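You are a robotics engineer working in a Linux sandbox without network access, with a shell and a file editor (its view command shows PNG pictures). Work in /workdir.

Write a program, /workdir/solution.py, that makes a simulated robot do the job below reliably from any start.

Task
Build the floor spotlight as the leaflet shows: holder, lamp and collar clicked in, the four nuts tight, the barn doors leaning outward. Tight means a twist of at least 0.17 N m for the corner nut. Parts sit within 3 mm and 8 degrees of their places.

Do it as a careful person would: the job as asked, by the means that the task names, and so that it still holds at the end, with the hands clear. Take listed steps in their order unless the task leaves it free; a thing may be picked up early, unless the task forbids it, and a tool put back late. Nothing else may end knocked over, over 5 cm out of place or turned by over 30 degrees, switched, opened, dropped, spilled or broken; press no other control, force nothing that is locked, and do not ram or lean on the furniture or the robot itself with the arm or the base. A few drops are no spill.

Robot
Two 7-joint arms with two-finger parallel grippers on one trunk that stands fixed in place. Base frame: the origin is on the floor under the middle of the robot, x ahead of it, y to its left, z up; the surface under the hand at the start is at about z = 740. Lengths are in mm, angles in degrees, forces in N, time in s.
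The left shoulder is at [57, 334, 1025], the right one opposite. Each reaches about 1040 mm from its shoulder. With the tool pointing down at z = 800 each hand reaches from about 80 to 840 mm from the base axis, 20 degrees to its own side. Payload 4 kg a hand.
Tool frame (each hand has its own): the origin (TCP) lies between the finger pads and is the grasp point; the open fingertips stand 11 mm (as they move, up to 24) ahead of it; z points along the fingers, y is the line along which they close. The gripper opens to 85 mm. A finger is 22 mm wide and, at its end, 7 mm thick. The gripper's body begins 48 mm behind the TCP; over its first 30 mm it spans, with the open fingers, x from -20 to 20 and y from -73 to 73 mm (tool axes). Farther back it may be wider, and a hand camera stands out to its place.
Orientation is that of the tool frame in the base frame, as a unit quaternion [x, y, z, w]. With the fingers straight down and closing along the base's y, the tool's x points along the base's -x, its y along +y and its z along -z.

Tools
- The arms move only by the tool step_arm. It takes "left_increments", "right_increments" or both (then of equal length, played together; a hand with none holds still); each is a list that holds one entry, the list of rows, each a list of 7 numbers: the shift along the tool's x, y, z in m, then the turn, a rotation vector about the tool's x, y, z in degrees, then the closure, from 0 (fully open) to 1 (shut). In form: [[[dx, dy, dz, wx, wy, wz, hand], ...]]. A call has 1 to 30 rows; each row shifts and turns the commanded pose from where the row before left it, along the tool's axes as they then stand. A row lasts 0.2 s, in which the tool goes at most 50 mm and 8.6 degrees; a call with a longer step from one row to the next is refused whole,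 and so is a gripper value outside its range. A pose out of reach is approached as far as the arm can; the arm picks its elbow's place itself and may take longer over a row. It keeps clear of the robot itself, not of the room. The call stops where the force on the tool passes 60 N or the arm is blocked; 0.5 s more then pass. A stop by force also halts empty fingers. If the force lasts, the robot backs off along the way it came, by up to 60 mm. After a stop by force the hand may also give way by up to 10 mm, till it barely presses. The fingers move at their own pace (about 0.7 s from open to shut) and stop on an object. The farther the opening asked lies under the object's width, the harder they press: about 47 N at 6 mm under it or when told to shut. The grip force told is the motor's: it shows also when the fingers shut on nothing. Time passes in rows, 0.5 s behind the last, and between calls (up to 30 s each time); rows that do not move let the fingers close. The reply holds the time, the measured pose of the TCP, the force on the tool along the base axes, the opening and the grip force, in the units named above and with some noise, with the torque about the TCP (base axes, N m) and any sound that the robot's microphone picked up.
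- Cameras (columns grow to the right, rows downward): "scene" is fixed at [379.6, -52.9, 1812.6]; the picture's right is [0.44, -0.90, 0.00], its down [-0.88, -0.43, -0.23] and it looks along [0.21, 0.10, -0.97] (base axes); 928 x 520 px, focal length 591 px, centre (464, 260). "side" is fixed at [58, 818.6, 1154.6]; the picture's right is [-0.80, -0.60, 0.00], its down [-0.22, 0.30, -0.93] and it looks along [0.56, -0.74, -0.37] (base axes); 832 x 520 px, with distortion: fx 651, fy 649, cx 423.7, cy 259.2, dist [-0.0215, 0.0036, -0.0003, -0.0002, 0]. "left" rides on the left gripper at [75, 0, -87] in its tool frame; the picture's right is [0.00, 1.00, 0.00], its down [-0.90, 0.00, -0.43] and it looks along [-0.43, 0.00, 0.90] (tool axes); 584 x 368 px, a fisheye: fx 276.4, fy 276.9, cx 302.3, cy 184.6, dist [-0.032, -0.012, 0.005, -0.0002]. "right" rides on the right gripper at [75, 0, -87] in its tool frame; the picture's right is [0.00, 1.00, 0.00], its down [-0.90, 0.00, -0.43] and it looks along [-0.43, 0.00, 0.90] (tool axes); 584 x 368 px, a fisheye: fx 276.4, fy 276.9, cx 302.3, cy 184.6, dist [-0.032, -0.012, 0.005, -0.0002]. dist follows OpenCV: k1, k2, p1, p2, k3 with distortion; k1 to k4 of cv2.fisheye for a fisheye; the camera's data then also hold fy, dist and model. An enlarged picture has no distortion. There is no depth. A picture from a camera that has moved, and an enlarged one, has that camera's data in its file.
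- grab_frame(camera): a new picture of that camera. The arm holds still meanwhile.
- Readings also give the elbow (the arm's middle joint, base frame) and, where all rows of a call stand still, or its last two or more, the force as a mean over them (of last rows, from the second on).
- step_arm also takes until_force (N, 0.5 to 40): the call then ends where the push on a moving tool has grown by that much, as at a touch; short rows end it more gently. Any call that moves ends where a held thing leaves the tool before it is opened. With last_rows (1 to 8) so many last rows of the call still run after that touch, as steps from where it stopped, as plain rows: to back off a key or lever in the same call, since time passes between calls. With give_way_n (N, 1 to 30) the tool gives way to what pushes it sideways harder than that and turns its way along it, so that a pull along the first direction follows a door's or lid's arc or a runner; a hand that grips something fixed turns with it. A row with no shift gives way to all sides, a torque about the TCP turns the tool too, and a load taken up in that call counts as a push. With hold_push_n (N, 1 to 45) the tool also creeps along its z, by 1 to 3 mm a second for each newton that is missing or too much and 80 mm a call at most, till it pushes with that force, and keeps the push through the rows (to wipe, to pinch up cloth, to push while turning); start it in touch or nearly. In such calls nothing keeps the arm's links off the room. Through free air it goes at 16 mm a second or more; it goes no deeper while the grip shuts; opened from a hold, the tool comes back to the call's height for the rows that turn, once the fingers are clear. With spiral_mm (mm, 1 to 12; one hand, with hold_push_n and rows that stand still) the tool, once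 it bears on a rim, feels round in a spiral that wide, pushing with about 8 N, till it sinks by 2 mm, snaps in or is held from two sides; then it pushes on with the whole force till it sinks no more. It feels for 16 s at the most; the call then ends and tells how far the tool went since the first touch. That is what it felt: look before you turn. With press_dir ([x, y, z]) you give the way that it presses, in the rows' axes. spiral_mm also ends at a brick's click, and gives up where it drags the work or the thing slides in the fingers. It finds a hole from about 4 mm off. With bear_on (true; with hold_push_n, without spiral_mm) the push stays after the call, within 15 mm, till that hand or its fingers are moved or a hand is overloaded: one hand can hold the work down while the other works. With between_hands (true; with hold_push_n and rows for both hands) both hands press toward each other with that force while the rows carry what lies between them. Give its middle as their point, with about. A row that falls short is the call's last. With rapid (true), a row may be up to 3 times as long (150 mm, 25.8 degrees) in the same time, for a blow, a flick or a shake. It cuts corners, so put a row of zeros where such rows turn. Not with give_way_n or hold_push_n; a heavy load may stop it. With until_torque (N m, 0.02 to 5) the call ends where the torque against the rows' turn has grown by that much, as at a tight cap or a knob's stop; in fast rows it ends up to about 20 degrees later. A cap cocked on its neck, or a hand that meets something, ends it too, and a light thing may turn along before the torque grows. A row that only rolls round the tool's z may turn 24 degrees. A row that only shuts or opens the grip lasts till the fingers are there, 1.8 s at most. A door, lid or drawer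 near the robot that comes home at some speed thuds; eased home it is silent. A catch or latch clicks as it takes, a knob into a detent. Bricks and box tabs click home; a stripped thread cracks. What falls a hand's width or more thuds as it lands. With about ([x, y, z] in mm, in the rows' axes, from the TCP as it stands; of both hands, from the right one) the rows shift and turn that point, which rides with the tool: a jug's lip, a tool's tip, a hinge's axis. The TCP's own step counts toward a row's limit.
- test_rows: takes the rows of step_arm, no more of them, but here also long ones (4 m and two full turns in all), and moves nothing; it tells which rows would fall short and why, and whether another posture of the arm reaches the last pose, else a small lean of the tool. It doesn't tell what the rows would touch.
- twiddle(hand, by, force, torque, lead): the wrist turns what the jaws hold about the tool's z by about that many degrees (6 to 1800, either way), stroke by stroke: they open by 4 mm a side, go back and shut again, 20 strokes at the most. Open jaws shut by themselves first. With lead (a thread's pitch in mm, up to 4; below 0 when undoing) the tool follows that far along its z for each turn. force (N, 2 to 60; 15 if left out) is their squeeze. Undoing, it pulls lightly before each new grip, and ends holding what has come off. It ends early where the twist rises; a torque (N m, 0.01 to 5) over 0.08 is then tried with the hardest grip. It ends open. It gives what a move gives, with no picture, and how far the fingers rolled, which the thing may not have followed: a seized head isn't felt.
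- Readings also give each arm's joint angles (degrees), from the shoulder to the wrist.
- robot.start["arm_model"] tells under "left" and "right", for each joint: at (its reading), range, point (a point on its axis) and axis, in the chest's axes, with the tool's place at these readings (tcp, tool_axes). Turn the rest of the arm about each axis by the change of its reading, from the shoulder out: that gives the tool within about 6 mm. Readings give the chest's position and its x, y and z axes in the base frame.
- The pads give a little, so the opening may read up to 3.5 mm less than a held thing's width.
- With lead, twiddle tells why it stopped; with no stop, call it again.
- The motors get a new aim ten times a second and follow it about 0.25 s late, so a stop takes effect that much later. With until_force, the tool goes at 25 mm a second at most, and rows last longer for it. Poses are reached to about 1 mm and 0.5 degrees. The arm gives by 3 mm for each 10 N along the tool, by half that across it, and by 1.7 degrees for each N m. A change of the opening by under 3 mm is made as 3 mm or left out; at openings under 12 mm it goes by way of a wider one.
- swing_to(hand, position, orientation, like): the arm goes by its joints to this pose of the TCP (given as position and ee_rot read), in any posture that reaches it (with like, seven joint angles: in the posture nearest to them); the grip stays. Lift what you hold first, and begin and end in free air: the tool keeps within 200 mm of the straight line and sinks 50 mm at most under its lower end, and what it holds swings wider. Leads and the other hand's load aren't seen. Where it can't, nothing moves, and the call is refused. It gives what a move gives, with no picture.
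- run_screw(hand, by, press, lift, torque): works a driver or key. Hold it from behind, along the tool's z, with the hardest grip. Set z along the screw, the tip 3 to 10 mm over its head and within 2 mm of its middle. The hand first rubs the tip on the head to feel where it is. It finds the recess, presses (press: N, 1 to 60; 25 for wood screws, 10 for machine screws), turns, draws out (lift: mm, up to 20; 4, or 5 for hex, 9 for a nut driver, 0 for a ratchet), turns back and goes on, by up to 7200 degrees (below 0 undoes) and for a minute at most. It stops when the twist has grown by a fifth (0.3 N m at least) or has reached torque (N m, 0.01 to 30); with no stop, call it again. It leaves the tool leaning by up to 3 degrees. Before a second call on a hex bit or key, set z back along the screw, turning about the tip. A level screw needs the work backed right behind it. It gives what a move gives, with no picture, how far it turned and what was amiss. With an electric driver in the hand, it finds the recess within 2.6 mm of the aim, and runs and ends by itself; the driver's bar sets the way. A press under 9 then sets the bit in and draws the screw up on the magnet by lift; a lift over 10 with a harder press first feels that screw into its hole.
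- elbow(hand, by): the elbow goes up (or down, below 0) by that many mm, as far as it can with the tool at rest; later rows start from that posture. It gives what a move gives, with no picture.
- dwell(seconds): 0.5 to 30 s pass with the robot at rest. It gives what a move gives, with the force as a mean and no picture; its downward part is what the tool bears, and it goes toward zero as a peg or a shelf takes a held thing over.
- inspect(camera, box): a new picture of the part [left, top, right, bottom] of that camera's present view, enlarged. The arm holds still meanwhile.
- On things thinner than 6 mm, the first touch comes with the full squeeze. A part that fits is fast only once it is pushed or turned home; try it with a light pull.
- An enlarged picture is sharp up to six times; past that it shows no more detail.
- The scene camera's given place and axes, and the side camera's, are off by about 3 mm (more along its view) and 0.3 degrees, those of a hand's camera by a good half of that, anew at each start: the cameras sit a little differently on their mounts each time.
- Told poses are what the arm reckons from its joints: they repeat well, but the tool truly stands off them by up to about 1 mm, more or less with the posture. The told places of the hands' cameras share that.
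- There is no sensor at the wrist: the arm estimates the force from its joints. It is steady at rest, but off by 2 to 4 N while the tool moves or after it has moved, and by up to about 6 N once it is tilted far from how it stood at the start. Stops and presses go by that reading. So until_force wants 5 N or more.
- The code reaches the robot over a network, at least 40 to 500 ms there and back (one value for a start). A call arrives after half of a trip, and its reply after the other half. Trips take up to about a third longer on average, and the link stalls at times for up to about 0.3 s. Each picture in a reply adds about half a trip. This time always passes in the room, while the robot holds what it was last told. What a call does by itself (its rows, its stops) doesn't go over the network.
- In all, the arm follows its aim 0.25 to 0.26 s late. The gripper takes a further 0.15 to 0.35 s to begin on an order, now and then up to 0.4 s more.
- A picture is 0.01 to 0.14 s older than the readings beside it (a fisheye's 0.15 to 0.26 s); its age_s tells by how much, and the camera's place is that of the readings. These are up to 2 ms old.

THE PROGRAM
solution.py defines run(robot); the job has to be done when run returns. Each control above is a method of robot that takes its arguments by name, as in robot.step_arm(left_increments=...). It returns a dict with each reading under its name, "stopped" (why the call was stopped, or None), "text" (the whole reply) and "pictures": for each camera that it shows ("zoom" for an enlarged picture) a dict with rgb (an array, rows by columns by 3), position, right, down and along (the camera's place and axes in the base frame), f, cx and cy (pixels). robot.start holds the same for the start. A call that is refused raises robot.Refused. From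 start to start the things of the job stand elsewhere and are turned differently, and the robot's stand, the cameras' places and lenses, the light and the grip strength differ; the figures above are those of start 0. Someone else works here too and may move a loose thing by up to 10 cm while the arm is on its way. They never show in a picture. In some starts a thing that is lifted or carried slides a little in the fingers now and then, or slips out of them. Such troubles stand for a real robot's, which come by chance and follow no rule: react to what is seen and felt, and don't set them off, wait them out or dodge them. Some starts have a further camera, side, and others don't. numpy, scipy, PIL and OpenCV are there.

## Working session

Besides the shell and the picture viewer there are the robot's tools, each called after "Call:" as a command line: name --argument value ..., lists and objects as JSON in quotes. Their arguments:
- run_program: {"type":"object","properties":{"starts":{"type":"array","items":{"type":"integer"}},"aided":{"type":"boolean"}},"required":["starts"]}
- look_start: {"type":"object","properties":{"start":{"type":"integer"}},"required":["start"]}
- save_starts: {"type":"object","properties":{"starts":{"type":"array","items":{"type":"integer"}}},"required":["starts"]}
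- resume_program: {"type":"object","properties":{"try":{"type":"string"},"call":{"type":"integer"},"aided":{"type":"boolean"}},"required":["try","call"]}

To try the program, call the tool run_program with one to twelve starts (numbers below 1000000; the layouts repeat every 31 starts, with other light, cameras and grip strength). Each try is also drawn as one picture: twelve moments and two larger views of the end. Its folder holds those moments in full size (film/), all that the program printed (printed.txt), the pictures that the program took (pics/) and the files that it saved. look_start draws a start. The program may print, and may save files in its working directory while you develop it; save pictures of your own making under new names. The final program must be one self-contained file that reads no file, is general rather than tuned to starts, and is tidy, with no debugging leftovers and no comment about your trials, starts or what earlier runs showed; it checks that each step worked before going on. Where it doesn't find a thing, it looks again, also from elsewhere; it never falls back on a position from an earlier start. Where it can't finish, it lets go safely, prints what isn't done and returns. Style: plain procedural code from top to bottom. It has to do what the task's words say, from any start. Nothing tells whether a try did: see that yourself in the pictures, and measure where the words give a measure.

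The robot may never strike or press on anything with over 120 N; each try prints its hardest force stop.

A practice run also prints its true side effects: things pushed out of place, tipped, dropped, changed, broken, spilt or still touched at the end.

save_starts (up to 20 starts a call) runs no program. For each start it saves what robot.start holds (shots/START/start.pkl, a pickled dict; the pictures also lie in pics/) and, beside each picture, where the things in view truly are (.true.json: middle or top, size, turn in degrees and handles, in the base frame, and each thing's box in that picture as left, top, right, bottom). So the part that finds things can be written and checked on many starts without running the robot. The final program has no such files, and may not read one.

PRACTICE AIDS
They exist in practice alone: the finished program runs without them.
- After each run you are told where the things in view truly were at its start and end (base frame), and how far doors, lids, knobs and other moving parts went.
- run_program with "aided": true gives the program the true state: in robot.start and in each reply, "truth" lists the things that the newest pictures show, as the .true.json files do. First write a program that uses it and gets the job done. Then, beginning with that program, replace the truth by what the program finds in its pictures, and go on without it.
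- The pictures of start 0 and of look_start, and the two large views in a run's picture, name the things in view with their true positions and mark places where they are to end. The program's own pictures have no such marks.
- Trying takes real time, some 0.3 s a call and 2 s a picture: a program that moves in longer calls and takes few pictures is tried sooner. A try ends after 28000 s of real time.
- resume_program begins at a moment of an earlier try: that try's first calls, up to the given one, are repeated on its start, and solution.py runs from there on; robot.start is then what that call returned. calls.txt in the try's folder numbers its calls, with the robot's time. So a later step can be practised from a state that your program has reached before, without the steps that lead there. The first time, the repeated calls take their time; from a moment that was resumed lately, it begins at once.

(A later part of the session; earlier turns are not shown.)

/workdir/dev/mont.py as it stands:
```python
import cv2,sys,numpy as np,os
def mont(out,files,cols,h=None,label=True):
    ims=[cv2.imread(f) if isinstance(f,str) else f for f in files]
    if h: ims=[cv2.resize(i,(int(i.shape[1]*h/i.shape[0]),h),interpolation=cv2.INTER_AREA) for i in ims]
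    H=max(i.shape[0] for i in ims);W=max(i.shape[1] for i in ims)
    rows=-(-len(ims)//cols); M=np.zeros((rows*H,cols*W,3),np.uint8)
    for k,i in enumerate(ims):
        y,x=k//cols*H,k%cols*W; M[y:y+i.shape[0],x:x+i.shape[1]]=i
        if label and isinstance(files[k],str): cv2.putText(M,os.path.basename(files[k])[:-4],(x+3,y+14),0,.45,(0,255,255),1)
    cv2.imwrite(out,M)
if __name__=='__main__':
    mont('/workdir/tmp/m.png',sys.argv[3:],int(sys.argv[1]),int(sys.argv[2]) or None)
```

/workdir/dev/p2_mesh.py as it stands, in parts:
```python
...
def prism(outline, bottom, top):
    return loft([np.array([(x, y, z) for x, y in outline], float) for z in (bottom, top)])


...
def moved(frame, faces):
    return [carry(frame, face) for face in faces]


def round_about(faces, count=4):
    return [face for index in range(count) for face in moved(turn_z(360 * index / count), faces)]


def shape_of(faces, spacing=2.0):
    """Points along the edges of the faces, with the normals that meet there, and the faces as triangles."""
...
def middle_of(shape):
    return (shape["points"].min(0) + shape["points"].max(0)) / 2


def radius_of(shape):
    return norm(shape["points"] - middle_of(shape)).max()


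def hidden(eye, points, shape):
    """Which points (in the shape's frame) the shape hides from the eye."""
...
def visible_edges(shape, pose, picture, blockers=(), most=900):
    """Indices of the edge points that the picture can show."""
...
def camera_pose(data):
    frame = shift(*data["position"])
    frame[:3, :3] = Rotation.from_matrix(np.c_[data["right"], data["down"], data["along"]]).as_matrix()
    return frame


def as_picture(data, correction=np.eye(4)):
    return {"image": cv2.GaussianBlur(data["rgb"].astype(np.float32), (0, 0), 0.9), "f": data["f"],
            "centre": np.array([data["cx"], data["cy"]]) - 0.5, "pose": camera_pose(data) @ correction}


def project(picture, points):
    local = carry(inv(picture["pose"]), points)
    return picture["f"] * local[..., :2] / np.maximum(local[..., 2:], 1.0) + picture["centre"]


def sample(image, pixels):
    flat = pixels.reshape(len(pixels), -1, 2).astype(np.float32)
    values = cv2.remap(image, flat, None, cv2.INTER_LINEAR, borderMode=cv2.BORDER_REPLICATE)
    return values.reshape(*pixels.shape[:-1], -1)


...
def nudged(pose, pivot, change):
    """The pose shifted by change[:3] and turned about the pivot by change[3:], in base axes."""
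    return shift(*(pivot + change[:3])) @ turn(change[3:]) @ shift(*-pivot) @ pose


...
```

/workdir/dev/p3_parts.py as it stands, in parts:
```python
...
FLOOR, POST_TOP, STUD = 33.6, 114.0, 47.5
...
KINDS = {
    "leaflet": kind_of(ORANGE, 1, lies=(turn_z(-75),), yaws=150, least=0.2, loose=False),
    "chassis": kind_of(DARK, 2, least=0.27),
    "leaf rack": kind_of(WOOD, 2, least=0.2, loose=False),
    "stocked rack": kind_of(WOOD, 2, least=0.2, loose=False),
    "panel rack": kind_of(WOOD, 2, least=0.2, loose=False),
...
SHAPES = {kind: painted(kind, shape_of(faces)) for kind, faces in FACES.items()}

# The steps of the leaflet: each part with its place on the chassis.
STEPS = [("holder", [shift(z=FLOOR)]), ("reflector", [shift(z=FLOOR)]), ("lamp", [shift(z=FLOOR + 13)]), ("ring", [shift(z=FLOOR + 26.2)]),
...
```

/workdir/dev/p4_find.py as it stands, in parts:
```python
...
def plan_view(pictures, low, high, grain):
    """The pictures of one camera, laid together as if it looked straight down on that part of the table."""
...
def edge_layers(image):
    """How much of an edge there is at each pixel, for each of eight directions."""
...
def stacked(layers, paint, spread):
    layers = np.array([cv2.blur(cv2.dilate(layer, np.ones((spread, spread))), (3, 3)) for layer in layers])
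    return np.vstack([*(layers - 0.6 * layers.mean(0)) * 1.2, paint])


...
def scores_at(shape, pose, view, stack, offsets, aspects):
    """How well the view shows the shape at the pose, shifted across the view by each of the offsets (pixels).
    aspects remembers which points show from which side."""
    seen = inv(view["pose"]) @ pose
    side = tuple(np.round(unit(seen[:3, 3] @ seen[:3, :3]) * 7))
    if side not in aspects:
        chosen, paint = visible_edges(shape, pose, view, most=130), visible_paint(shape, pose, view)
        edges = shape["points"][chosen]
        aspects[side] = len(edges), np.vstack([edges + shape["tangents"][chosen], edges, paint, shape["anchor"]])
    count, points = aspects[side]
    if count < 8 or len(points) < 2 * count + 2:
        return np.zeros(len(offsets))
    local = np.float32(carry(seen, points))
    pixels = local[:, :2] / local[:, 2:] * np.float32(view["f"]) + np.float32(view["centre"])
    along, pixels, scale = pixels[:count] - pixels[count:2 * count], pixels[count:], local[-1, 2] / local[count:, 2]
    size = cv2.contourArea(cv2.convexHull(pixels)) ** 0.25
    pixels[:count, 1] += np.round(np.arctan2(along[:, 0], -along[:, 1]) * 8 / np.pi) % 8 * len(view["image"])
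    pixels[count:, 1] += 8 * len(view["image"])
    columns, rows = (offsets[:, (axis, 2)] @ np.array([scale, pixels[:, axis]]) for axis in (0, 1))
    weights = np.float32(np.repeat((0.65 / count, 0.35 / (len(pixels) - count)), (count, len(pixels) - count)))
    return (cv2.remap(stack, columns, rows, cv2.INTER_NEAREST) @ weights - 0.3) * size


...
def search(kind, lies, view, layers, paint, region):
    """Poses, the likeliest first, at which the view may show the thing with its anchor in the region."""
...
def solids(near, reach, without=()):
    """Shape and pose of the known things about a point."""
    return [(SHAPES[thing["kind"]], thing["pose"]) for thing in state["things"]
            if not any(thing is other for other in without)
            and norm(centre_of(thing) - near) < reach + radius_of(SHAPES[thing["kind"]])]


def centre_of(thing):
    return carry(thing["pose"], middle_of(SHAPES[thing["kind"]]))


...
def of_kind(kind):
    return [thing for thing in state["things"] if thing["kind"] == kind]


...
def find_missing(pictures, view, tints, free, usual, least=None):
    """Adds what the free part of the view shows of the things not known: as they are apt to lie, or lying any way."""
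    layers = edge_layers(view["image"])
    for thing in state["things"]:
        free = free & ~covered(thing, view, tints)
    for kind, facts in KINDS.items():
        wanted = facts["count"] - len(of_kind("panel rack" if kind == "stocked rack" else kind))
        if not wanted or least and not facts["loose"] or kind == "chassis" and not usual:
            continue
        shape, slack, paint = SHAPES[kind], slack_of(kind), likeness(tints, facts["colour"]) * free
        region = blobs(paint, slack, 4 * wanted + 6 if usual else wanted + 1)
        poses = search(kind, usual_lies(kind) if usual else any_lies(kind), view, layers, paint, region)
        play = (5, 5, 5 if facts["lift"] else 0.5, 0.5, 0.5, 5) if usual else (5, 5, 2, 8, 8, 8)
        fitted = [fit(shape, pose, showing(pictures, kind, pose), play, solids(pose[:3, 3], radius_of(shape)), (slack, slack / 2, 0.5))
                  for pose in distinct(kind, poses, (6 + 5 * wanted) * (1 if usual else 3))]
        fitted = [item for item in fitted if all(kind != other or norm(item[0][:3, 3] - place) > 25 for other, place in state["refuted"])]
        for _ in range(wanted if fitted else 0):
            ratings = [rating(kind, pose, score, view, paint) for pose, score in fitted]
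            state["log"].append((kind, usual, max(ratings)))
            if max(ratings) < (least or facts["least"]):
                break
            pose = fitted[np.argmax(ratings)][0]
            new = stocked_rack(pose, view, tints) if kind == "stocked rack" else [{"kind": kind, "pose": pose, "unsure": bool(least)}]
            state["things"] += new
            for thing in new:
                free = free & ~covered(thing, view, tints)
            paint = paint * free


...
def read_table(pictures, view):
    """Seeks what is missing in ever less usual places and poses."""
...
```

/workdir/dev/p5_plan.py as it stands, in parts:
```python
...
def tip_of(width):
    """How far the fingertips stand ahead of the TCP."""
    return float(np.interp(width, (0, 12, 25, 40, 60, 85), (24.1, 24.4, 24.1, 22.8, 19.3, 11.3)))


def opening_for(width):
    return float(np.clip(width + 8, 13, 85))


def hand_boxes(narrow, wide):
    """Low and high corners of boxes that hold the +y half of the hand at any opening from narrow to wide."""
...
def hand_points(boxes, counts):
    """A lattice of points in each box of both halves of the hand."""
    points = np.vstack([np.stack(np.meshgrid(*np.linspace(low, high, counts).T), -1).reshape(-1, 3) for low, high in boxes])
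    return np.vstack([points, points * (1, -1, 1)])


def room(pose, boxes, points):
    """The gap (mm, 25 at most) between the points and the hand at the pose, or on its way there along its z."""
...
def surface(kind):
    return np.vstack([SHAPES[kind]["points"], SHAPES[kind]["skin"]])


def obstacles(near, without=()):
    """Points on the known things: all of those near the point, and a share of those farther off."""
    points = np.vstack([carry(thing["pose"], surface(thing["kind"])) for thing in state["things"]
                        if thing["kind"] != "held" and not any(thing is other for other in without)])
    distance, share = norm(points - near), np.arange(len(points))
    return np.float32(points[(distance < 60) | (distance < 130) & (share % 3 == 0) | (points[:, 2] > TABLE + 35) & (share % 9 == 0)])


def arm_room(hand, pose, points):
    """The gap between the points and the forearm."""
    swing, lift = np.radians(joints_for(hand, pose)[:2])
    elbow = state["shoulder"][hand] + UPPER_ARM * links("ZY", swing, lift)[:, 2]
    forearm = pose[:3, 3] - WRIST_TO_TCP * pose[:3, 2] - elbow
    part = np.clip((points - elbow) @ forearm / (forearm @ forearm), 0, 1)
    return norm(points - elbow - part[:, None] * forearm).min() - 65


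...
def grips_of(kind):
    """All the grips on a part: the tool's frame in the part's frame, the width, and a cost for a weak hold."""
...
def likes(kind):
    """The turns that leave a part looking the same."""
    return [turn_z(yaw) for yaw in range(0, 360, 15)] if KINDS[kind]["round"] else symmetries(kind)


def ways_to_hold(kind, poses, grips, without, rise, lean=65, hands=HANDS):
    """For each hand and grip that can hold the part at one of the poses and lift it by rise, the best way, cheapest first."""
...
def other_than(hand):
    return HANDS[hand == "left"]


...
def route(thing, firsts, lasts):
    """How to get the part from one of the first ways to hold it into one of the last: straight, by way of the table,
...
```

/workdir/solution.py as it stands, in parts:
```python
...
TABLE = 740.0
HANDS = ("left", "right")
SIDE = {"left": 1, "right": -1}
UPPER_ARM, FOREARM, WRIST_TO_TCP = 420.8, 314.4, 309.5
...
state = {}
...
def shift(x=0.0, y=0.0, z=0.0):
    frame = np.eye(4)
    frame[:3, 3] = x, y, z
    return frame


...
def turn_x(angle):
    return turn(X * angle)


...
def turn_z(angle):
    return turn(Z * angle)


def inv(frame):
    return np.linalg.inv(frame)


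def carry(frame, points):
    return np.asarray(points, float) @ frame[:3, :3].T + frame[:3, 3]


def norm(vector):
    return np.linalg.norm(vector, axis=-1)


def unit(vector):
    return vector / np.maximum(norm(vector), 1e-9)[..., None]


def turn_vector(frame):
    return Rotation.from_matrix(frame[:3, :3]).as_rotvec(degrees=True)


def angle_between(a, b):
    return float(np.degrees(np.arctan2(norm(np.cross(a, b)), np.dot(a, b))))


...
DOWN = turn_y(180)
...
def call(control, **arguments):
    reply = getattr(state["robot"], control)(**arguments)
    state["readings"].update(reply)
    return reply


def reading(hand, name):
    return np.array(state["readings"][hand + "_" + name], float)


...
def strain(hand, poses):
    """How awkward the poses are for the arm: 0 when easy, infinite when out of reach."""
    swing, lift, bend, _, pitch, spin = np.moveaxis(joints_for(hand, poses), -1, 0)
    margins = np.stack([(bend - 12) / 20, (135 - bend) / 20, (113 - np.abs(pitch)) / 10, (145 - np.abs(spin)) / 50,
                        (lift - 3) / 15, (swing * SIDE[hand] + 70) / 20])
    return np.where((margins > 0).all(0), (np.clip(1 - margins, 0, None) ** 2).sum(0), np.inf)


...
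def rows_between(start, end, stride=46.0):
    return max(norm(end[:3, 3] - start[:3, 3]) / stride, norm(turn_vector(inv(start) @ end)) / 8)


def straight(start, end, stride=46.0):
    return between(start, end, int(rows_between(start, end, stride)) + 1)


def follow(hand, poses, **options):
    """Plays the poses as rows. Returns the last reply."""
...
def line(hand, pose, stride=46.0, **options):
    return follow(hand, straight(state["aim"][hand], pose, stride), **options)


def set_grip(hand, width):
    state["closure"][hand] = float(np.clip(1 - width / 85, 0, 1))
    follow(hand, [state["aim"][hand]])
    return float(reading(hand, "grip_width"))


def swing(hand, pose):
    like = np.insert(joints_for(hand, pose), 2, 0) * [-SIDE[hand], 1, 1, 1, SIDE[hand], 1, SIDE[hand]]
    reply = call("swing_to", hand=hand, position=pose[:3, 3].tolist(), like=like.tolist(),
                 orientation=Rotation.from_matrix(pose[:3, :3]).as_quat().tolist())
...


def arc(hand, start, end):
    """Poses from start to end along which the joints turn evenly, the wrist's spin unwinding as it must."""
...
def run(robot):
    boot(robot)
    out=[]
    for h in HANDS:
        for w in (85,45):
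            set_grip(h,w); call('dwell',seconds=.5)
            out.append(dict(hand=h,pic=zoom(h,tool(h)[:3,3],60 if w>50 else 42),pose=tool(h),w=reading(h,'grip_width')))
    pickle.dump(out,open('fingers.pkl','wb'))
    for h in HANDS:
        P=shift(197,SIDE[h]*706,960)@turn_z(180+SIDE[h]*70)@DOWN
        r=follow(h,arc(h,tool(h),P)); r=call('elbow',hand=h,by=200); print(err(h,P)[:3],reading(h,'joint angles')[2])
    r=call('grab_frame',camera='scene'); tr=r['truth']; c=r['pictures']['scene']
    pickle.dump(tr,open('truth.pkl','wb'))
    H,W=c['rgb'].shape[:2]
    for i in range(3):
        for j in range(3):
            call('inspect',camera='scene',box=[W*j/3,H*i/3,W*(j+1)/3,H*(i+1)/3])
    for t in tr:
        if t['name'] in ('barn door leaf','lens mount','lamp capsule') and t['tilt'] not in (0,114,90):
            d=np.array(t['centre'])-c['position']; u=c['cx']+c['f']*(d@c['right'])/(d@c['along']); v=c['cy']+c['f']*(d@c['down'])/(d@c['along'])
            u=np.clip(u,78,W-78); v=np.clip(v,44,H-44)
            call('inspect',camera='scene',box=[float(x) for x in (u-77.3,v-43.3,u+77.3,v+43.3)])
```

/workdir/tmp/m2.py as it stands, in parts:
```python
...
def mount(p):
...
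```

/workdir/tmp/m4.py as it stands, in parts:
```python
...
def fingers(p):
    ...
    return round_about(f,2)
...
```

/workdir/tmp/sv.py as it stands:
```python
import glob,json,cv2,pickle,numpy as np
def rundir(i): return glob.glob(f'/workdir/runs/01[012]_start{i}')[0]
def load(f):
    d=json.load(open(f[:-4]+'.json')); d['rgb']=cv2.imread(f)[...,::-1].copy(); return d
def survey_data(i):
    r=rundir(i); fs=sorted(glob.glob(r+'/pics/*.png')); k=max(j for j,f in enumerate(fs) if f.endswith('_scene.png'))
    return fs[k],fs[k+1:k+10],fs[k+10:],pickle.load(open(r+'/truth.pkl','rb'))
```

```bash
cd /workdir
cat > dev/p6_see.py <<'EOF'


# ---------------------------------------------------------------- looking from nearby

def look(hand, point, half):
    """An enlarged picture, from the hand's camera, of what lies within half (mm) of the point."""
    lens = state["lenses"][hand]
    ray = carry(inv(tool(hand) @ lens["mount"]), point)
    reach = min(lens["f"] * half / norm(ray), 150)
    middle = np.array([lens["cx"], lens["cy"]]) + lens["f"] * np.radians(angle_between(ray, Z)) * unit(ray[:2])
    middle = np.clip(middle, reach + 1, np.subtract(lens["rgb"].shape[1::-1], reach + 1))
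    call("dwell", seconds=0.5)
    reply = call("inspect", camera=hand, box=np.r_[middle - reach, middle + reach].tolist())
    return as_picture(reply["pictures"]["zoom"], state["correction"][hand])


def pads_at(width):
    tip = tip_of(width)
    side = [(11, tip - 37.5), (11, tip - 4.65), (9.65, tip - 1.35), (6.35, tip)]
    outline = side + [(-x, z) for x, z in side[::-1]]
    pad = prism(outline, width / 2, width / 2 + 1.55) + prism(outline, width / 2 + 1.55, width / 2 + 6.62)
    return shape_of(round_about(moved(turn_x(90), pad), 2), 1)


def calibrate(hand):
    """Learns from the finger pads how the hand's camera sits on its mount. Returns how well they showed."""
    scores = []
    for width, play in ((85, 3), (45, 0.5)):
        width = set_grip(hand, width)
        picture = look(hand, tool(hand)[:3, 3], 25 + 0.4 * width)
        pads, score = max((fit(pads_at(width), tool(hand) @ shift(x, y), [picture], (play, play, play, 0.1, 0.1, 0.1),
                               widths=(play / 2, 0.7, 0.4, 0.25), prior=tool(hand))
                           for x, y in ((0, 0), (play, 0), (-play, 0), (0, play), (0, -play))), key=lambda item: item[1])
        state["correction"][hand] = state["correction"][hand] @ inv(picture["pose"]) @ tool(hand) @ inv(pads) @ picture["pose"]
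        scores.append(score)
    return min(scores)


def blockers_of(thing):
    """What may hide the thing: the hands and the things about it."""
    hands = []
    for hand in HANDS:
        width = float(reading(hand, "grip_width"))
        faces = [face for corners in hand_boxes(width, width)[:4] for face in box(*corners.T.ravel())]
        hands.append((shape_of(round_about(faces, 2), 50), tool(hand)))
    return hands + solids(centre_of(thing), radius_of(SHAPES[thing["kind"]]) + 40, [thing])


def likely_poses(shape, pose, picture, blockers, axes, reach, swivel):
    """The poses that best suit the picture's edges, the shape being shifted along the first two axes and turned about the third."""
    chosen = visible_edges(shape, pose, picture, blockers, 260)
    if len(chosen) < 10:
        return []
    pivot, step = carry(pose, middle_of(shape)), max(1.2, reach / 14)
    scale = min(1.0, 2 * norm(pivot - picture["pose"][:3, 3]) / picture["f"] / step)
    image = cv2.resize(picture["image"], None, fx=scale, fy=scale, interpolation=cv2.INTER_AREA)
    stack = stacked(edge_layers(image), image[:0, :, 0], 3).reshape(8, *image.shape[:2])
    steps = np.arange(-int(reach / step), int(reach / step) + 1) * step
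    shifts, found = np.array([(a, b) for a in steps for b in steps]) @ axes[:, :2].T, []
    for angle in np.linspace(-swivel, swivel, 2 * int(np.radians(swivel) * radius_of(shape) / step + 0.7) + 1) if swivel else (0,):
        turned = nudged(pose, pivot, np.r_[0, 0, 0, axes[:, 2] * angle])
        points = carry(turned, shape["points"][chosen])
        along = project(picture, points + shape["tangents"][chosen] @ turned[:3, :3].T) - project(picture, points)
        layers = np.round(np.arctan2(along[:, 0], -along[:, 1]) * 8 / np.pi).astype(int) % 8
        pixels = np.clip((project(picture, points + shifts[:, None]) + 0.5) * scale, 0, np.subtract(image.shape[1::-1], 1)).astype(int)
        scores = stack[layers, pixels[..., 1], pixels[..., 0]].mean(1)
        found += [(scores[index], shift(*shifts[index]) @ turned) for index in np.argsort(-scores)[:12]]
    kept = []
    for _, candidate in sorted(found, key=lambda item: -item[0]):
        if len(kept) < 3 and all(rows_between(candidate, other, 2.5 * step) > 1 for other in kept):
            kept.append(candidate)
    return kept


def locate(thing, picture, reach, play, axes=np.eye(3), swivel=6):
    """The pose at which the picture shows a thing that is thought to be within reach (mm), and the share of its edges found."""
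    shape, blockers, pose = SHAPES[thing["kind"]], blockers_of(thing), thing["pose"]
    swivel = 0 if KINDS[thing["kind"]]["round"] and abs(pose[:3, 2] @ axes[:, 2]) > 0.95 else swivel
    starts = [pose] + (likely_poses(shape, pose, picture, blockers, axes, reach, swivel) if reach else [])
    widths = (max(1, reach / 14), 0.6, 0.3)
    fits = [fit(shape, start, [picture], play, blockers, widths, axes, pose if reach < 10 else None) for start in starts]
    return max(fits, key=lambda item: item[1] - 0.04 * norm(item[0][:3, 3] - pose[:3, 3]) / max(reach, 1))


def move_chassis(pose):
    """Sets the chassis, and all that is built on it, to the pose."""
    change = pose @ inv(state["chassis"]["pose"])
    for thing in state["things"]:
        if "seat" in thing:
            thing["pose"] = change @ thing["pose"]


def label_shows(picture):
    """How much lettering the picture shows on the front and on the back of the base; nan where it is hidden."""
    chassis, amounts = state["chassis"], []
    for side in (-1, 1):
        rows = carry(chassis["pose"], [[(x, side * y, 8.2) for x in range(-24, 25)] for y in (59.5, 61, 62.5)])
        pixels, seen = project(picture, rows), np.ones(rows.shape[:2], bool)
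        for shape, pose in blockers_of(chassis) + [(SHAPES["chassis"], chassis["pose"])]:
            seen &= ~hidden(carry(inv(pose), picture["pose"][:3, 3]), carry(inv(pose), rows.reshape(-1, 3)), shape).reshape(seen.shape)
        seen &= (np.abs(pixels / picture["image"].shape[1::-1] - 0.5) < 0.5).all(2)
        steps = np.abs(np.diff(np.log(sample(picture["image"], pixels).mean(2) + 10)))[seen[:, 1:] & seen[:, :-1]]
        amounts.append(np.median(steps) if len(steps) > 60 else np.nan)
    return amounts


def scene_tiles():
    size = np.array(state["lenses"]["scene"]["rgb"].shape[1::-1])
    boxes = [np.r_[corner, corner + 0.34 * size] for corner in size * [(x, y) for y in (0, 0.33, 0.66) for x in (0, 0.33, 0.66)]]
    return [as_picture(call("inspect", camera="scene", box=np.minimum(box, np.r_[size, size]).tolist())["pictures"]["zoom"],
                       state["correction"]["scene"]) for box in boxes]
EOF
cat > tmp/c1.py <<'EOF'
for f in ('p1_arm','p2_mesh','p3_parts','p4_find','p5_plan','p6_see','dbg'): exec(open(f'/workdir/dev/{f}.py').read())
import sys,glob; sys.path[:0]=['/workdir/tmp','/workdir/dev']
from sv import *
from mont import mont
ims=[]
for i in range(12,31):
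    D=pickle.load(open(rundir(i)+'/fingers.pkl','rb'))
    for h in HANDS:
        d={int(x['w']>60):x for x in D if x['hand']==h}; cur={}
        state['correction']={h:np.eye(4)}; cs=[]
        def set_grip(hand,w): cur['x']=d[int(w>60)]; cs.append(state['correction'][h][:3,3].copy()); return float(cur['x']['w'])
        def look(hand,p,half): return as_picture(cur['x']['pic'],state['correction'][h])
        tool=lambda hand: cur['x']['pose']
        t0=time.time(); s=calibrate(h); c=state['correction'][h]
        print(i,h,'%.2f'%s,cs[1],c[:3,3]-cs[1],turn_vector(c),'%.1f'%(time.time()-t0))
        if s<.5: ims+=[d[1]['pic']['rgb'][...,::-1],d[0]['pic']['rgb'][...,::-1]]
if ims: mont('/workdir/tmp/m.png',ims[:12],4,350)
EOF
export OMP_NUM_THREADS=1 OPENBLAS_NUM_THREADS=1; python3 tmp/c1.py
```

```text
12 left 0.82 [-0.13 -1.55  0.75] [ 0.1   0.19 -0.07] [ 0.05 -0.05 -0.01] 0.3
12 right 0.77 [-0.65  0.34  0.28] [-0.03  0.16 -0.11] [ 0.02  0.01 -0.14] 0.3
13 left 0.82 [-0.14 -2.73  0.05] [-0.03  0.15 -0.28] [0.03 0.07 0.08] 0.3
13 right 0.78 [1.82 0.65 0.08] [ 0.04  0.12 -0.32] [ 0.02 -0.02 -0.01] 0.3
14 left 0.81 [ 0.46 -1.   -0.91] [-0.06  0.22 -0.01] [ 0.01  0.02 -0.11] 0.3
14 right 0.79 [ 0.29 -1.58  4.18] [ 0.14  0.15 -0.01] [ 0.02 -0.12 -0.02] 0.3
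15 left 0.82 [ 1.72 -1.09 -2.23] [0.01 0.2  0.01] [0.   0.04 0.14] 0.3
15 right 0.80 [1.95 0.38 0.25] [-0.06  0.19 -0.09] [ 0.07  0.05 -0.  ] 0.3
16 left 0.80 [ 0.76 -2.15 -1.23] [0.04 0.23 0.03] [ 0.01 -0.04 -0.11] 0.4
16 right 0.79 [2.02 1.43 3.02] [-0.    0.18 -0.05] [ 0.02 -0.05 -0.15] 0.3
17 left 0.83 [ 2.75 -0.76 -0.4 ] [ 0.13  0.2  -0.09] [ 0.06 -0.13 -0.12] 0.3
17 right 0.78 [0.25 0.94 1.22] [ 0.1   0.13 -0.17] [ 0.   -0.1  -0.12] 0.3
18 left 0.79 [ 1.85 -1.16  0.96] [-0.07  0.18 -0.24] [0.08 0.09 0.12] 0.3
18 right 0.76 [-0.44  1.35 -0.82] [-0.07  0.13 -0.26] [0.02 0.09 0.06] 0.3
19 left 0.79 [ 0.69 -0.8  -0.61] [0.06 0.18 0.04] [0.04 0.03 0.16] 0.3
19 right 0.74 [ 1.83  0.12 -0.77] [ 0.08  0.19 -0.05] [ 0.04 -0.05 -0.04] 0.3
20 left 0.81 [-0.6  -0.49  0.03] [-0.14  0.21  0.07] [ 0.07 -0.02 -0.11] 0.3
20 right 0.85 [ 2.84 -0.68  0.78] [ 0.02  0.23 -0.06] [ 0.06 -0.01 -0.24] 0.3
21 left 0.82 [ 2.13  0.19 -0.29] [-0.16  0.11 -0.39] [-0.02  0.13  0.05] 0.3
21 right 0.79 [1.22 0.72 0.25] [-0.17  0.09 -0.51] [0.03 0.15 0.05] 0.3
22 left 0.80 [ 0.58 -0.89 -1.54] [0.04 0.25 0.07] [ 0.02  0.   -0.09] 0.3
22 right 0.81 [ 0.72  0.02 -3.43] [0.01 0.25 0.04] [ 0.07 -0.05 -0.14] 0.4
23 left 0.79 [-0.79  0.98  1.19] [ 0.02  0.22 -0.22] [ 0.12 -0.    0.05] 0.3
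23 right 0.86 [-0.33 -1.46  0.98] [ 0.04  0.15 -0.22] [ 0.07 -0.04 -0.01] 0.3
24 left 0.78 [-0.16 -1.5  -2.46] [ 0.    0.22 -0.06] [0.   0.06 0.12] 0.3
24 right 0.83 [ 2.22 -0.5   2.41] [ 0.06  0.17 -0.11] [ 0.04 -0.04 -0.03] 0.3
25 left 0.82 [-0.9  -1.88  2.37] [ 0.07  0.16 -0.03] [ 0.05 -0.   -0.02] 0.3
25 right 0.80 [1.38 1.   0.16] [ 0.08  0.23 -0.14] [ 0.01 -0.09 -0.09] 0.3
26 left 0.78 [ 0.09 -0.17 -1.11] [ 0.08  0.18 -0.14] [ 0.04 -0.05 -0.03] 0.4
26 right 0.80 [2.42 0.64 2.18] [ 0.13  0.14 -0.17] [0.03 0.   0.06] 0.3
27 left 0.86 [ 2.13 -1.24 -0.51] [0.07 0.16 0.12] [0.01 0.01 0.08] 0.3
27 right 0.81 [ 2.83  1.07 -0.91] [ 0.04  0.13 -0.02] [-0.02 -0.06 -0.06] 0.3
28 left 0.80 [-2.29 -1.43  0.59] [0.24 0.23 0.04] [ 0.06 -0.12  0.18] 0.3
28 right 0.83 [ 0.7  -0.97 -0.09] [ 0.17  0.11 -0.07] [ 0.03 -0.12  0.  ] 0.3
29 left 0.81 [ 1.8  -1.05  1.21] [0.11 0.26 0.16] [-0.   -0.03  0.15] 0.3
29 right 0.80 [ 2.38 -2.96 -1.05] [-0.06  0.24  0.07] [-0.    0.09  0.09] 0.3
30 left 0.80 [ 0.8  -1.27 -1.3 ] [0.06 0.2  0.03] [ 0.02 -0.05 -0.07] 0.3
30 right 0.79 [-0.56 -0.68  2.79] [-0.14  0.27  0.02] [ 0.05  0.09 -0.06] 0.3
```

```bash
cd /workdir && python3 - <<'EOF'
import re
p='dev/p3_parts.py'; s=open(p).read()
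i=s.index("# The steps of the leaflet")
s=s[:i]+'''

def step_of(kind, host, seat, entry, yaws=(0,), clicks=False):
    """host: the part that guides this one; entry: how far above its seat it first meets the host."""
    return [{"kind": kind, "host": host, "seat": turn_z(yaw) @ seat, "entry": entry, "clicks": clicks} for yaw in yaws]


# The steps of the leaflet, each with its part's seat on the chassis.
STEPS = step_of("holder", "chassis", shift(z=FLOOR), 6, clicks=True) \\
    + step_of("reflector", "chassis", shift(z=FLOOR), 24) \\
    + step_of("lamp", "chassis", shift(z=FLOOR + 13), 11, clicks=True) \\
    + step_of("ring", "reflector", shift(z=FLOOR + 26.2), 4) \\
    + step_of("louvred panel", "chassis", shift(0, 45.05, FLOOR), 80.5, (0, 180)) \\
    + step_of("plain panel", "chassis", shift(0, 45.05, FLOOR), 80.5, (90, 270)) \\
    + step_of("mount", "chassis", shift(z=POST_TOP), 18) \\
    + step_of("nut", "chassis", shift(STUD, STUD, POST_TOP + 7.8), 10.2, (0, 90, 180, 270)) \\
    + step_of("lens", "mount", shift(z=POST_TOP + 6.7), 7) \\
    + step_of("collar", "mount", shift(z=POST_TOP + 7.8), 6, clicks=True) \\
    + step_of("filter", "collar", shift(z=POST_TOP + 25.7), 7) \\
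    + step_of("leaf", "collar", shift(0, 34.55, POST_TOP + 33.5), 14.6, (0, 90, 180, 270))
'''
open(p,'w').write(s)
p='dev/p5_plan.py'; s=open(p).read()
s=s.replace('''if thing["kind"] != "held" and not any(''','''if not any(''')
open(p,'w').write(s)
p='dev/p4_find.py'; s=open(p).read()
s=s.replace('''            state["log"].append((kind, usual, max(ratings)))\n''','')
open(p,'w').write(s)
EOF
cat > dev/p7_move.py <<'EOF'


# ---------------------------------------------------------------- moving through free air

class Trouble(Exception):
    """An action did not go as planned."""


def held_by(hand):
    return state["hold"] if state["hold"] and state["hold"]["hand"] == hand else None


def arm_points(hand):
    """Points on a hand and its forearm."""
    forearm = np.linspace(carry(tool(hand), -WRIST_TO_TCP * Z), reading(hand, "elbow"), 8)
    return np.vstack([carry(tool(hand), hand_points(hand_boxes(0, 85), 4)), *(forearm + 55 * way for way in (X, Y, Z, -X, -Y, -Z))])


def raised(hand, pose, height):
    """The pose lifted to the height, and drawn toward the shoulder as far as the reach demands."""
    inward = unit((state["shoulder"][hand] - pose[:3, 3]) * (1, 1, 0))
    poses = np.array([shift(*(inward * pull + Z * max(0, height - pose[2, 3]))) @ pose for pull in range(0, 200, 15)])
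    reached = np.isfinite(strain(hand, poses))
    return poses[reached.argmax()] if reached.any() else None


def hazard(hand, path, points):
    """By how much the hand and its load lack room along the path. They may have less near its ends."""
    width, hold = float(reading(hand, "grip_width")), held_by(hand)
    boxes = hand_boxes(width, width)
    if hold:
        load = carry(inv(hold["grip"]["frame"]), SHAPES[hold["thing"]["kind"]]["points"])
        load = np.vstack([load, load * (1, -1, 1)])
        boxes = np.vstack([boxes, np.float32([(load.min(0), load.max(0))])])
    corners, tall = hand_points(boxes, 2), points[points[:, 2] > TABLE + 60]
    gaps = np.array([min(room(pose, boxes, points), carry(pose, corners)[:, 2].min() - TABLE - 25, arm_room(hand, pose, tall)) for pose in path])
    gone = np.cumsum([0] + [46 * rows_between(a, b) for a, b in zip(path, path[1:])])
    wanted = np.minimum(20, np.minimum(gaps[0] - 1 + gone / 5, gaps[-1] - 1 + (gone[-1] - gone) / 5))
    return float((np.clip(wanted - gaps, 0, None) ** 2).sum())


def ways_between(hand, start, goal):
    """Ever higher ways from the start to the goal."""
    if rows_between(start, goal) < 4:
        yield straight(start, goal, 25)
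    for height in range(int(min(start[2, 3], goal[2, 3])), 1150, 30):
        for back in (0, 80):
            first, last = (raised(hand, pose @ shift(z=-back), height) for pose in (start, goal))
            if first is not None and last is not None:
                yield straight(start, first, 30) + [first] + arc(hand, first, last) + [last] + straight(last, goal, 30)
    yield arc(hand, start, goal)


def travel(hand, goal):
    """Takes the hand to the goal by the lowest way that is clear of the things and of the other arm."""
    start, without = state["aim"][hand], [state["hold"]["thing"]] if held_by(hand) else []
    points = np.float32(np.vstack([obstacles(start[:3, 3], without), obstacles(goal[:3, 3], without), arm_points(other_than(hand))]))
    least, best = np.inf, None
    for path in ways_between(hand, start, goal):
        lack = hazard(hand, [start] + path, points)
        if lack < least - 4:
            least, best = lack, path
        if least < 4:
            break
    if follow(hand, best)["stopped"]:
        raise Trouble("the arm was stopped on its way")
    if rows_between(tool(hand), goal, 15) > 1:
        swing(hand, goal)
    carry_along()


def carry_along():
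    if state["hold"]:
        state["hold"]["thing"]["pose"] = tool(state["hold"]["hand"]) @ inv(state["hold"]["grip"]["frame"])


def park(hand):
    """Takes the arm out of the scene camera's view and out of the other arm's way."""
    pose = shift(197, 706 * SIDE[hand], 960) @ turn_z(180 + 70 * SIDE[hand]) @ DOWN
    if rows_between(tool(hand), pose) > 1:
        travel(hand, pose)
        call("elbow", hand=hand, by=200)


def viewpoint(hand, pose, back=100):
    """A pose from which the hand sees what it is to grip at the given one."""
    for distance in range(back, 20, -15):
        view = raised(hand, pose @ shift(z=-distance), TABLE + 95)
        if view is not None:
            return view
    return pose @ shift(z=-30)
EOF
cat > dev/p8_job.py <<'EOF'


# ---------------------------------------------------------------- knowing where things are

def survey():
    """Reads the table in the scene camera's pictures, keeping what still lies where it was."""
    for hand in HANDS:
        park(hand)
    pictures = scene_tiles()
    view = plan_view(pictures, (-50, -750), (1100, 1150), 1.5)
    read_table(pictures, view)
    return pictures


def refine(hand, thing):
    """Looks at a thing and its neighbours from where the hand is, and corrects their poses."""
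    half = radius_of(SHAPES[thing["kind"]]) + 45
    picture = look(hand, centre_of(thing), half)
    near = [other for other in state["things"] if "seat" not in other and other["kind"] != "leaflet"
            and norm(centre_of(other) - centre_of(thing)) < half + radius_of(SHAPES[other["kind"]]) / 2]
    for other in sorted(near, key=lambda other: other is thing):
        upright = min(angle_between(other["pose"][2, :3], lie[2, :3]) for lie in KINDS[other["kind"]]["lies"]) < 3
        tilt = 0.3 if upright and other["kind"] != "mount" else 4
        pose, score = locate(other, picture, 14, (2, 2, 1 if tilt < 1 else 2, tilt, tilt, 3))
        if score > 0.4:
            other["pose"] = pose
        elif other is thing:
            raise Trouble("the %s is not where it was" % thing["kind"])


def refine_assembly(hand, host="chassis"):
    """Looks at the chassis from where the hand is, and corrects its pose and that of the part that guides the next."""
    chassis = state["chassis"]
    picture = look(hand, carry(chassis["pose"], Z * 80), 105)
    pose, score = locate(chassis, picture, 14, (2, 2, 0.7, 0.15, 0.15, 2), swivel=3)
    move_chassis(pose)
    if host != "chassis":
        part = of_kind(host)[0]
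        part["pose"] = locate(part, picture, 0, (0.7, 0.7, 0.3, 0.2, 0.2, 1))[0]
    return picture


def seat_of(step):
    host = of_kind(step["host"])[0]
    return host["pose"] @ inv(host["seat"]) @ step["seat"]


# ---------------------------------------------------------------- taking and passing on

def slide_axes(hand):
    """The ways in which a part can slide in the fingers, and the axis about which it can turn there."""
    return tool(hand)[:3, (2, 0, 1)]


def check_hold():
    """Makes sure that the part is still in the hand, and measures how it sits there."""
    hold = state["hold"]
    hand, thing = hold["hand"], hold["thing"]
    carry_along()
    if not -5 < reading(hand, "grip_width") - hold["grip"]["width"] < 3:
        raise Trouble("the %s has left the hand" % thing["kind"])
    picture = look(hand, centre_of(thing), radius_of(SHAPES[thing["kind"]]) + 10)
    thing["pose"], score = locate(thing, picture, 5, (1, 1, 0.25, 0.7, 0.7, 3), slide_axes(hand), 9)
    hold["grip"] = {**hold["grip"], "frame": inv(thing["pose"]) @ tool(hand)}


def close_on(hand, thing, grip):
    """Goes in from a little way off and grips the thing."""
    goal = thing["pose"] @ grip["frame"]
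    line(hand, goal, 5, until_force=8)
    if norm(tool(hand)[:3, 3] - goal[:3, 3]) < 3 and -5 < set_grip(hand, 0) - grip["width"] < 3:
        frame = inv(thing["pose"]) @ tool(hand)
        frame = frame @ shift(y=carry(inv(frame), grip["frame"][:3, 3])[1])
        return {"hand": hand, "thing": thing, "grip": {**grip, "frame": frame}}
    open_and_leave(hand, grip)
    raise Trouble("the %s could not be gripped" % thing["kind"])


def open_and_leave(hand, grip, back=35):
    set_grip(hand, opening_for(grip["width"]))
    line(hand, state["aim"][hand] @ shift(z=-back), 12)


def pick_up(thing, way):
    hand, grip, thing["pose"] = way["hand"], way["grip"], way["pose"]
    set_grip(hand, opening_for(grip["width"]))
    travel(hand, thing["pose"] @ grip["frame"] @ shift(z=-30))
    state["hold"] = close_on(hand, thing, grip)
    line(hand, shift(z=40) @ state["aim"][hand], 10)
    check_hold()


def pass_over(plan):
    hold, grip = state["hold"], plan["taken"]
    giver, taker, thing = hold["hand"], other_than(hold["hand"]), hold["thing"]
    travel(giver, plan["meeting"] @ hold["grip"]["frame"])
    check_hold()
    set_grip(taker, 60)
    travel(taker, thing["pose"] @ grip["frame"] @ shift(z=-80))
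    picture = look(taker, centre_of(thing), radius_of(SHAPES[thing["kind"]]) + 15)
    thing["pose"], score = locate(thing, picture, 5, (1.5, 1.5, 1.5, 1, 1, 3), slide_axes(giver))
    set_grip(taker, opening_for(grip["width"]))
    line(taker, thing["pose"] @ grip["frame"] @ shift(z=-28), 20)
    state["hold"] = close_on(taker, thing, grip)
    open_and_leave(giver, hold["grip"], 80)
    park(giver)
    check_hold()


def set_down(way):
    hold = state["hold"]
    hand, thing = hold["hand"], hold["thing"]
    travel(hand, shift(z=40) @ way["pose"] @ hold["grip"]["frame"])
    check_hold()
    line(hand, shift(z=-1.5) @ way["pose"] @ hold["grip"]["frame"], 5, until_force=6)
    thing.update(pose=way["pose"], views=[])
    state["hold"] = None
    open_and_leave(hand, hold["grip"])


# ---------------------------------------------------------------- seating a part

def rise_for(step):
    """How far above its seat a part is clear of all that is built."""
    return max(step["entry"] + 12, 145 - step["seat"][2, 3])


def ways_to_seat(step, grips, without, hands=HANDS):
    poses = [seat_of(step) @ like for like in likes(step["kind"])]
    return ways_to_hold(step["kind"], poses, grips, without, rise_for(step), 65, hands)


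def press(hand, force, **options):
    down = -tool(hand)[2, :3]
    return follow(hand, [state["aim"][hand]] * 8, hold_push_n=force, press_dir=down.tolist(), **options)


def put_home(step, way):
    hold = state["hold"]
    hand, thing, like = hold["hand"], hold["thing"], inv(seat_of(step)) @ way["pose"]
    travel(hand, shift(z=rise_for(step)) @ way["pose"] @ hold["grip"]["frame"])
    refine_assembly(hand, step["host"])
    check_hold()
    goal = seat_of(step) @ like @ hold["grip"]["frame"]
    line(hand, shift(z=rise_for(step)) @ goal)
    line(hand, shift(z=step["entry"] + 4) @ goal, 15)
    line(hand, shift(z=-1.5) @ goal, 4, until_force=8)
    if step["kind"] != "nut" and tool(hand)[2, 3] - goal[2, 3] > 1.2:
        press(hand, 12, spiral_mm=2.5)
    if step["clicks"]:
        press(hand, 45)
    if step["kind"] == "nut":
        call("twiddle", hand=hand, by=1800, force=15, torque=0.25, lead=1)
        state["aim"][hand] = tool(hand)
    thing.update(pose=seat_of(step) @ like, seat=step["seat"] @ like, step=STEPS.index(step) if False else step["number"])
    state["hold"] = None
    open_and_leave(hand, hold["grip"])


def plan_for(step):
    """The best part for the step, and the way to get it to its seat."""
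    kind, hold, best = step["kind"], state["hold"], ({"cost": np.inf}, None)
    for thing in [hold["thing"]] if hold else [thing for thing in of_kind(kind) if "seat" not in thing]:
        if hold:
            direct = ways_to_seat(step, [hold["grip"]], [thing], [hold["hand"]])
            if direct:
                return {"cost": 0, "last": direct[0]}, thing
            firsts = [{"hand": hold["hand"], "grip": hold["grip"], "cost": 0, "index": -1}]
        else:
            firsts = ways_to_hold(kind, [thing["pose"] @ like for like in likes(kind)], grips_of(kind), [thing], 40)
        plan = route(thing, firsts, ways_to_seat(step, grips_of(kind), [thing]))
        plan["cost"] -= 3 * bool(thing.get("views"))
        if plan["cost"] < best[0]["cost"]:
            best = plan, thing
    return best


def advance(step):
    """Does the next action that the step calls for. Tells whether the step is done."""
    plan, thing = plan_for(step)
    if thing is None:
        raise Trouble("there is no way to take a %s to its seat" % step["kind"])
    if not state["hold"]:
        way, views = plan["first"], thing.setdefault("views", [])
        hand, goal = way["hand"], way["pose"] @ way["grip"]["frame"]
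        park(other_than(hand))
        if len(views) > 2 or any(hand == other and norm(turn_vector(inv(view) @ goal)) < 35 for other, view in views):
            pick_up(thing, way)
        else:
            set_grip(hand, 70)
            travel(hand, viewpoint(hand, goal))
            refine(hand, thing)
            views.append((hand, goal))
    elif "last" in plan:
        put_home(step, plan["last"])
        return True
    elif "down" in plan:
        set_down(plan["down"])
    else:
        pass_over(plan)
    return False


def begin(robot):
    pictures = robot.start["pictures"]
    state.update(robot=robot, readings=dict(robot.start), things=[], refuted=[], grips={}, hold=None,
                 correction={camera: np.eye(4) for camera in (*HANDS, "scene")}, closure=dict.fromkeys(HANDS, 0.0))
    state["shoulder"] = {hand: np.array(robot.start["chest position"]) + (60, 330 * SIDE[hand], 0) for hand in HANDS}
    state["aim"] = {hand: tool(hand) for hand in HANDS}
    state["lenses"] = {"scene": pictures["scene"], **{hand: {**pictures[hand], "mount": inv(tool(hand)) @ camera_pose(pictures[hand])} for hand in HANDS}}
    state["meeting spots"] = [np.array([x, y, 980.0]) for x in (430, 520) for y in (-80, 80)]
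    for hand in HANDS:
        calibrate(hand)
    survey()
    state["chassis"] = of_kind("chassis")[0]
    state["chassis"]["seat"] = np.eye(4)
    for number, step in enumerate(STEPS):
        step["number"] = number


def build():
    for step in STEPS:
        while not any(thing.get("step") == step["number"] for thing in state["things"]):
            advance(step)
    for hand in HANDS:
        park(hand)


def run(robot):
    begin(robot)
    build()
EOF
python3 - <<'EOF'
p='/workdir/dev/p5_plan.py'; s=open(p).read()
s=s.replace('''    points = np.vstack([carry(thing["pose"], surface(thing["kind"])) for thing in state["things"]
                        if not any(thing is other for other in without)])
''','''    points = np.vstack([np.empty((0, 3))] + [carry(thing["pose"], surface(thing["kind"])) for thing in state["things"]
                                             if not any(thing is other for other in without)])
''')
s=s.replace("return norm(points - elbow - part[:, None] * forearm).min() - 65","return norm(points - elbow - part[:, None] * forearm).min(initial=200) - 65")
open(p,'w').write(s)
p='/workdir/dev/p8_job.py'; s=open(p).read()
s=s.replace('STEPS.index(step) if False else step["number"]','step["number"]')
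open(p,'w').write(s)
EOF
cat > dev/harness.py <<'EOF'


# ======== development harness
import pickle, time, os, traceback, re
np.set_printoptions(precision=2, suppress=True, linewidth=220)
H = {"calls": 0, "t0": time.time(), "n": 0}
LOG = open("log.txt", "a", buffering=1)
def say(*a): print(*a, file=LOG)
def f3(v): return "[" + " ".join("%.1f" % x for x in np.ravel(v)) + "]"
_call = call
def call(control, **a):
    r = _call(control, **a); H["calls"] += 1
    if r.get("truth"): H["truth"] = r["truth"]
    special = {k: v for k, v in a.items() if not k.endswith("increments") and k not in ("box", "press_dir")}
    if control == "step_arm": h = "left" if "left_increments" in a else "right"
    else: h = a.get("hand")
    if control in ("twiddle", "swing_to") or control == "step_arm" and (special or r["stopped"]) or re.search("click|thud|crack|ound", r["text"]):
        text = " | ".join(l for l in r["text"].split("\n") if l.strip() and not re.match(r"(time|left_|right_|chest|truth)", l))[:600]
        say("   #%d t%.0f" % (H["calls"], r["time"]), control, special, *( (f3(r[h + "_position"]), "F", f3(r[h + "_ft_force"]), "w", r[h + "_grip_width"]) if h else ()), text)
    return r
def overlay(thing, pose, picture, blockers, name):
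    im = np.clip(picture["image"][..., ::-1] / 255, 0, 1) ** 0.7 * 255; im = np.ascontiguousarray(im.astype(np.uint8)); sh = SHAPES[thing["kind"]]
    for u in project(picture, carry(pose, sh["points"][visible_edges(sh, pose, picture, blockers, 500)])): cv2.circle(im, (int(u[0] * 16), int(u[1] * 16)), 10, (0, 0, 255), -1, cv2.LINE_AA, 4)
    cv2.imwrite(name, im, [1, 85])
_locate = locate
def locate(thing, picture, reach, play, *a, **k):
    t0 = time.time(); pose, score = _locate(thing, picture, reach, play, *a, **k); H["n"] += 1
    m = middle_of(SHAPES[thing["kind"]]); name = "o%04d_%03d.jpg" % (H["calls"], H["n"])
    say("   locate", thing["kind"], "%.2f" % score, "at", f3(carry(pose, m)), "moved", f3(carry(pose, m) - centre_of(thing)), f3(turn_vector(pose @ inv(thing["pose"]))), name, "%.1fs" % (time.time() - t0))
    overlay(thing, pose, picture, blockers_of(thing), name)
    return pose, score
def describe(way):
    t = way["pose"] @ way["grip"]["frame"] if "pose" in way else np.eye(4)
    return "%s lean%.0f w%.0f gap%.0f gc%.1f" % (way["hand"], angle_between(t[:3, 2], -Z), way["grip"]["width"], way.get("gap", 0), way["grip"]["cost"])
_plan_for = plan_for
def plan_for(*a, **k):
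    t0 = time.time(); plan, thing = _plan_for(*a, **k)
    say("  plan %.1f" % plan["cost"], *[key + ":" + describe(plan[key]) for key in ("first", "last", "down") if key in plan], "taken w%.0f" % plan["taken"]["width"] if "taken" in plan else "", "%.1fs" % (time.time() - t0))
    return plan, thing
_hazard = hazard
def hazard(*a):
    H.setdefault("haz", []).append(_hazard(*a)); return H["haz"][-1]
_travel = travel
def travel(hand, goal, *a, **k):
    H["haz"] = []; t0 = state["readings"]["time"]; _travel(hand, goal, *a, **k); t = tool(hand)
    say("   travel", hand, f3(goal[:3, 3]), "ways", len(H["haz"]), "lack %.0f" % min(H["haz"]), "err", f3(t[:3, 3] - goal[:3, 3]), f3(turn_vector(t @ inv(goal))), "q3 %.0f" % reading(hand, "joint angles")[2], "%.0fs" % (state["readings"]["time"] - t0))
_set_grip = set_grip
def set_grip(hand, width):
    w = _set_grip(hand, width)
    if width == 0: say("   shut", hand, w, "F", f3(reading(hand, "ft_force")))
    return w
def traced(name):
    f = globals()[name]
    def g(*a, **k):
        say("  >", name, "#%d t%.0f real%.0f" % (H["calls"], state.get("readings", {}).get("time", 0), time.time() - H["t0"]))
        try: return f(*a, **k)
        except Trouble as e: say("  !!", name, e); raise
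    globals()[name] = g
for name in TRACED:
    if name in globals(): traced(name)
_advance = advance
def advance(step, *a, **k):
    pickle.dump({k: v for k, v in state.items() if k not in ("robot", "grips")}, open("ck%04d.pkl" % H["calls"], "wb"))
    say("STEP", step["number"], step["kind"], "#%d" % H["calls"])
    if STOP is not None and step["number"] >= STOP: raise KeyboardInterrupt
    return _advance(step, *a, **k)
_begin = begin
def begin(robot):
    if RESUME:
        state.update(pickle.load(open(RESUME, "rb")), robot=robot, grips={}); H["calls"] = int(RESUME[-8:-4])
        state["readings"].update(robot.start)
        for number, step in enumerate(STEPS): step["number"] = number
    else: _begin(robot)
_run = run
def run(robot):
    try: _run(robot)
    except KeyboardInterrupt: pass
    except Exception: traceback.print_exc(file=LOG); print(traceback.format_exc()[-500:])
    print("calls", H["calls"], "sim %.0f" % state["readings"]["time"], "real %.0f" % (time.time() - H["t0"]), "cpu %.0f" % time.process_time(), "steps", sum("step" in t for t in state["things"]))
EOF
cat > dev/build.sh <<'EOF'
#!/bin/bash
# usage: build.sh final | build.sh dev [STOP] [RESUME.pkl] [extra.py]
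cd /workdir
cat dev/p[1-9]_*.py > solution.py
if [ "$1" = dev ]; then
  echo "STOP=${2:-None}; RESUME='${3:+/workdir/$3}'; TRACED='survey pick_up pass_over set_down put_home refine tighten drag_chassis study verify recover nudge'.split()" >> solution.py
  cat dev/harness.py >> solution.py
  [ -n "$4" ] && cat $4 >> solution.py
fi
python3 -c "import ast;ast.parse(open('/workdir/solution.py').read())" && wc -l solution.py
EOF
chmod +x dev/build.sh; dev/build.sh dev 4
```

```text
1584 solution.py
```

Call:
run_program --starts '[0]' --aided true

```text
start 0: the program ran to its end; ended at 181 s after 94 calls; force stops 0; side effects: sp lamp is still touched; picture: runs/013_start0/film.png
truly, at the start (base frame, mm): spotlight chassis middle [624.0, 108.0, 806.0], turned -72.0 degrees; reflector middle [621.0, 503.0, 755.0], turned 59.0 degrees; spill ring middle [886.0, 372.0, 750.0], turned 56.0 degrees; louvred panel middle [473.0, 249.0, 786.0], turned -77.0 degrees; plain panel middle [514.0, 259.0, 786.0], turned -77.0 degrees; louvred panel middle [555.0, 269.0, 786.0], turned -77.0 degrees; plain panel middle [596.0, 278.0, 786.0], turned -77.0 degrees; lens mount middle [743.0, -72.0, 755.0], turned -77.0 degrees; stepped lens middle [799.0, 79.0, 749.0], turned 167.0 degrees; amber filter middle [658.0, -283.0, 752.0], turned -155.0 degrees; barn door leaf middle [437.0, 162.0, 744.0], turned -72.0 degrees; barn door leaf middle [733.0, 290.0, 744.0], turned 31.0 degrees; barn door leaf middle [499.0, 63.0, 744.0], turned -175.0 degrees; barn door leaf middle [493.0, 487.0, 744.0], turned 9.0 degrees; lamp holder middle [421.0, 254.0, 752.0], turned -21.0 degrees; lamp capsule middle [747.0, 174.0, 747.0], turned 23.0 degrees
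truly, at the end (base frame, mm): spotlight chassis middle [624.0, 108.0, 806.0], turned -72.0 degrees; reflector middle [624.0, 108.0, 789.0], turned 1.0 degrees; spill ring middle [886.0, 372.0, 750.0], turned 56.0 degrees; louvred panel middle [473.0, 249.0, 786.0], turned -77.0 degrees; plain panel middle [514.0, 259.0, 786.0], turned -77.0 degrees; louvred panel middle [555.0, 269.0, 786.0], turned -77.0 degrees; plain panel middle [596.0, 278.0, 786.0], turned -77.0 degrees; lens mount middle [743.0, -72.0, 755.0], turned -77.0 degrees; stepped lens middle [799.0, 79.0, 749.0], turned 167.0 degrees; amber filter middle [658.0, -283.0, 752.0], turned -155.0 degrees; barn door leaf middle [437.0, 162.0, 744.0], turned -72.0 degrees; barn door leaf middle [733.0, 290.0, 744.0], turned 31.0 degrees; barn door leaf middle [499.0, 63.0, 744.0], turned -175.0 degrees; barn door leaf middle [493.0, 487.0, 744.0], turned 9.0 degrees; lamp holder middle [624.0, 108.0, 786.0], turned -20.0 degrees; lamp capsule middle [519.0, -82.0, 981.0], turned 44.0 degrees
ance(step, *a, **k)
  File "solution.py", line 1473, in advance
    pass_over(plan)
    ~~~~~~~~~^^^^^^
  File "solution.py", line 1561, in g
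    try: return f(*a, **k)
                ~^^^^^^^^^
  File "solution.py", line 1377, in pass_over
    state["hold"] = close_on(taker, thing, grip)
                    ~~~~~~~~^^^^^^^^^^^^^^^^^^^^
  File "solution.py", line 1349, in close_on
    raise Trouble("the %s could not be gripped" % thing["kind"])
<run_path>.Trouble: the lamp could not be gripped

calls 94 sim 181 real 386 cpu 19 steps 2
```

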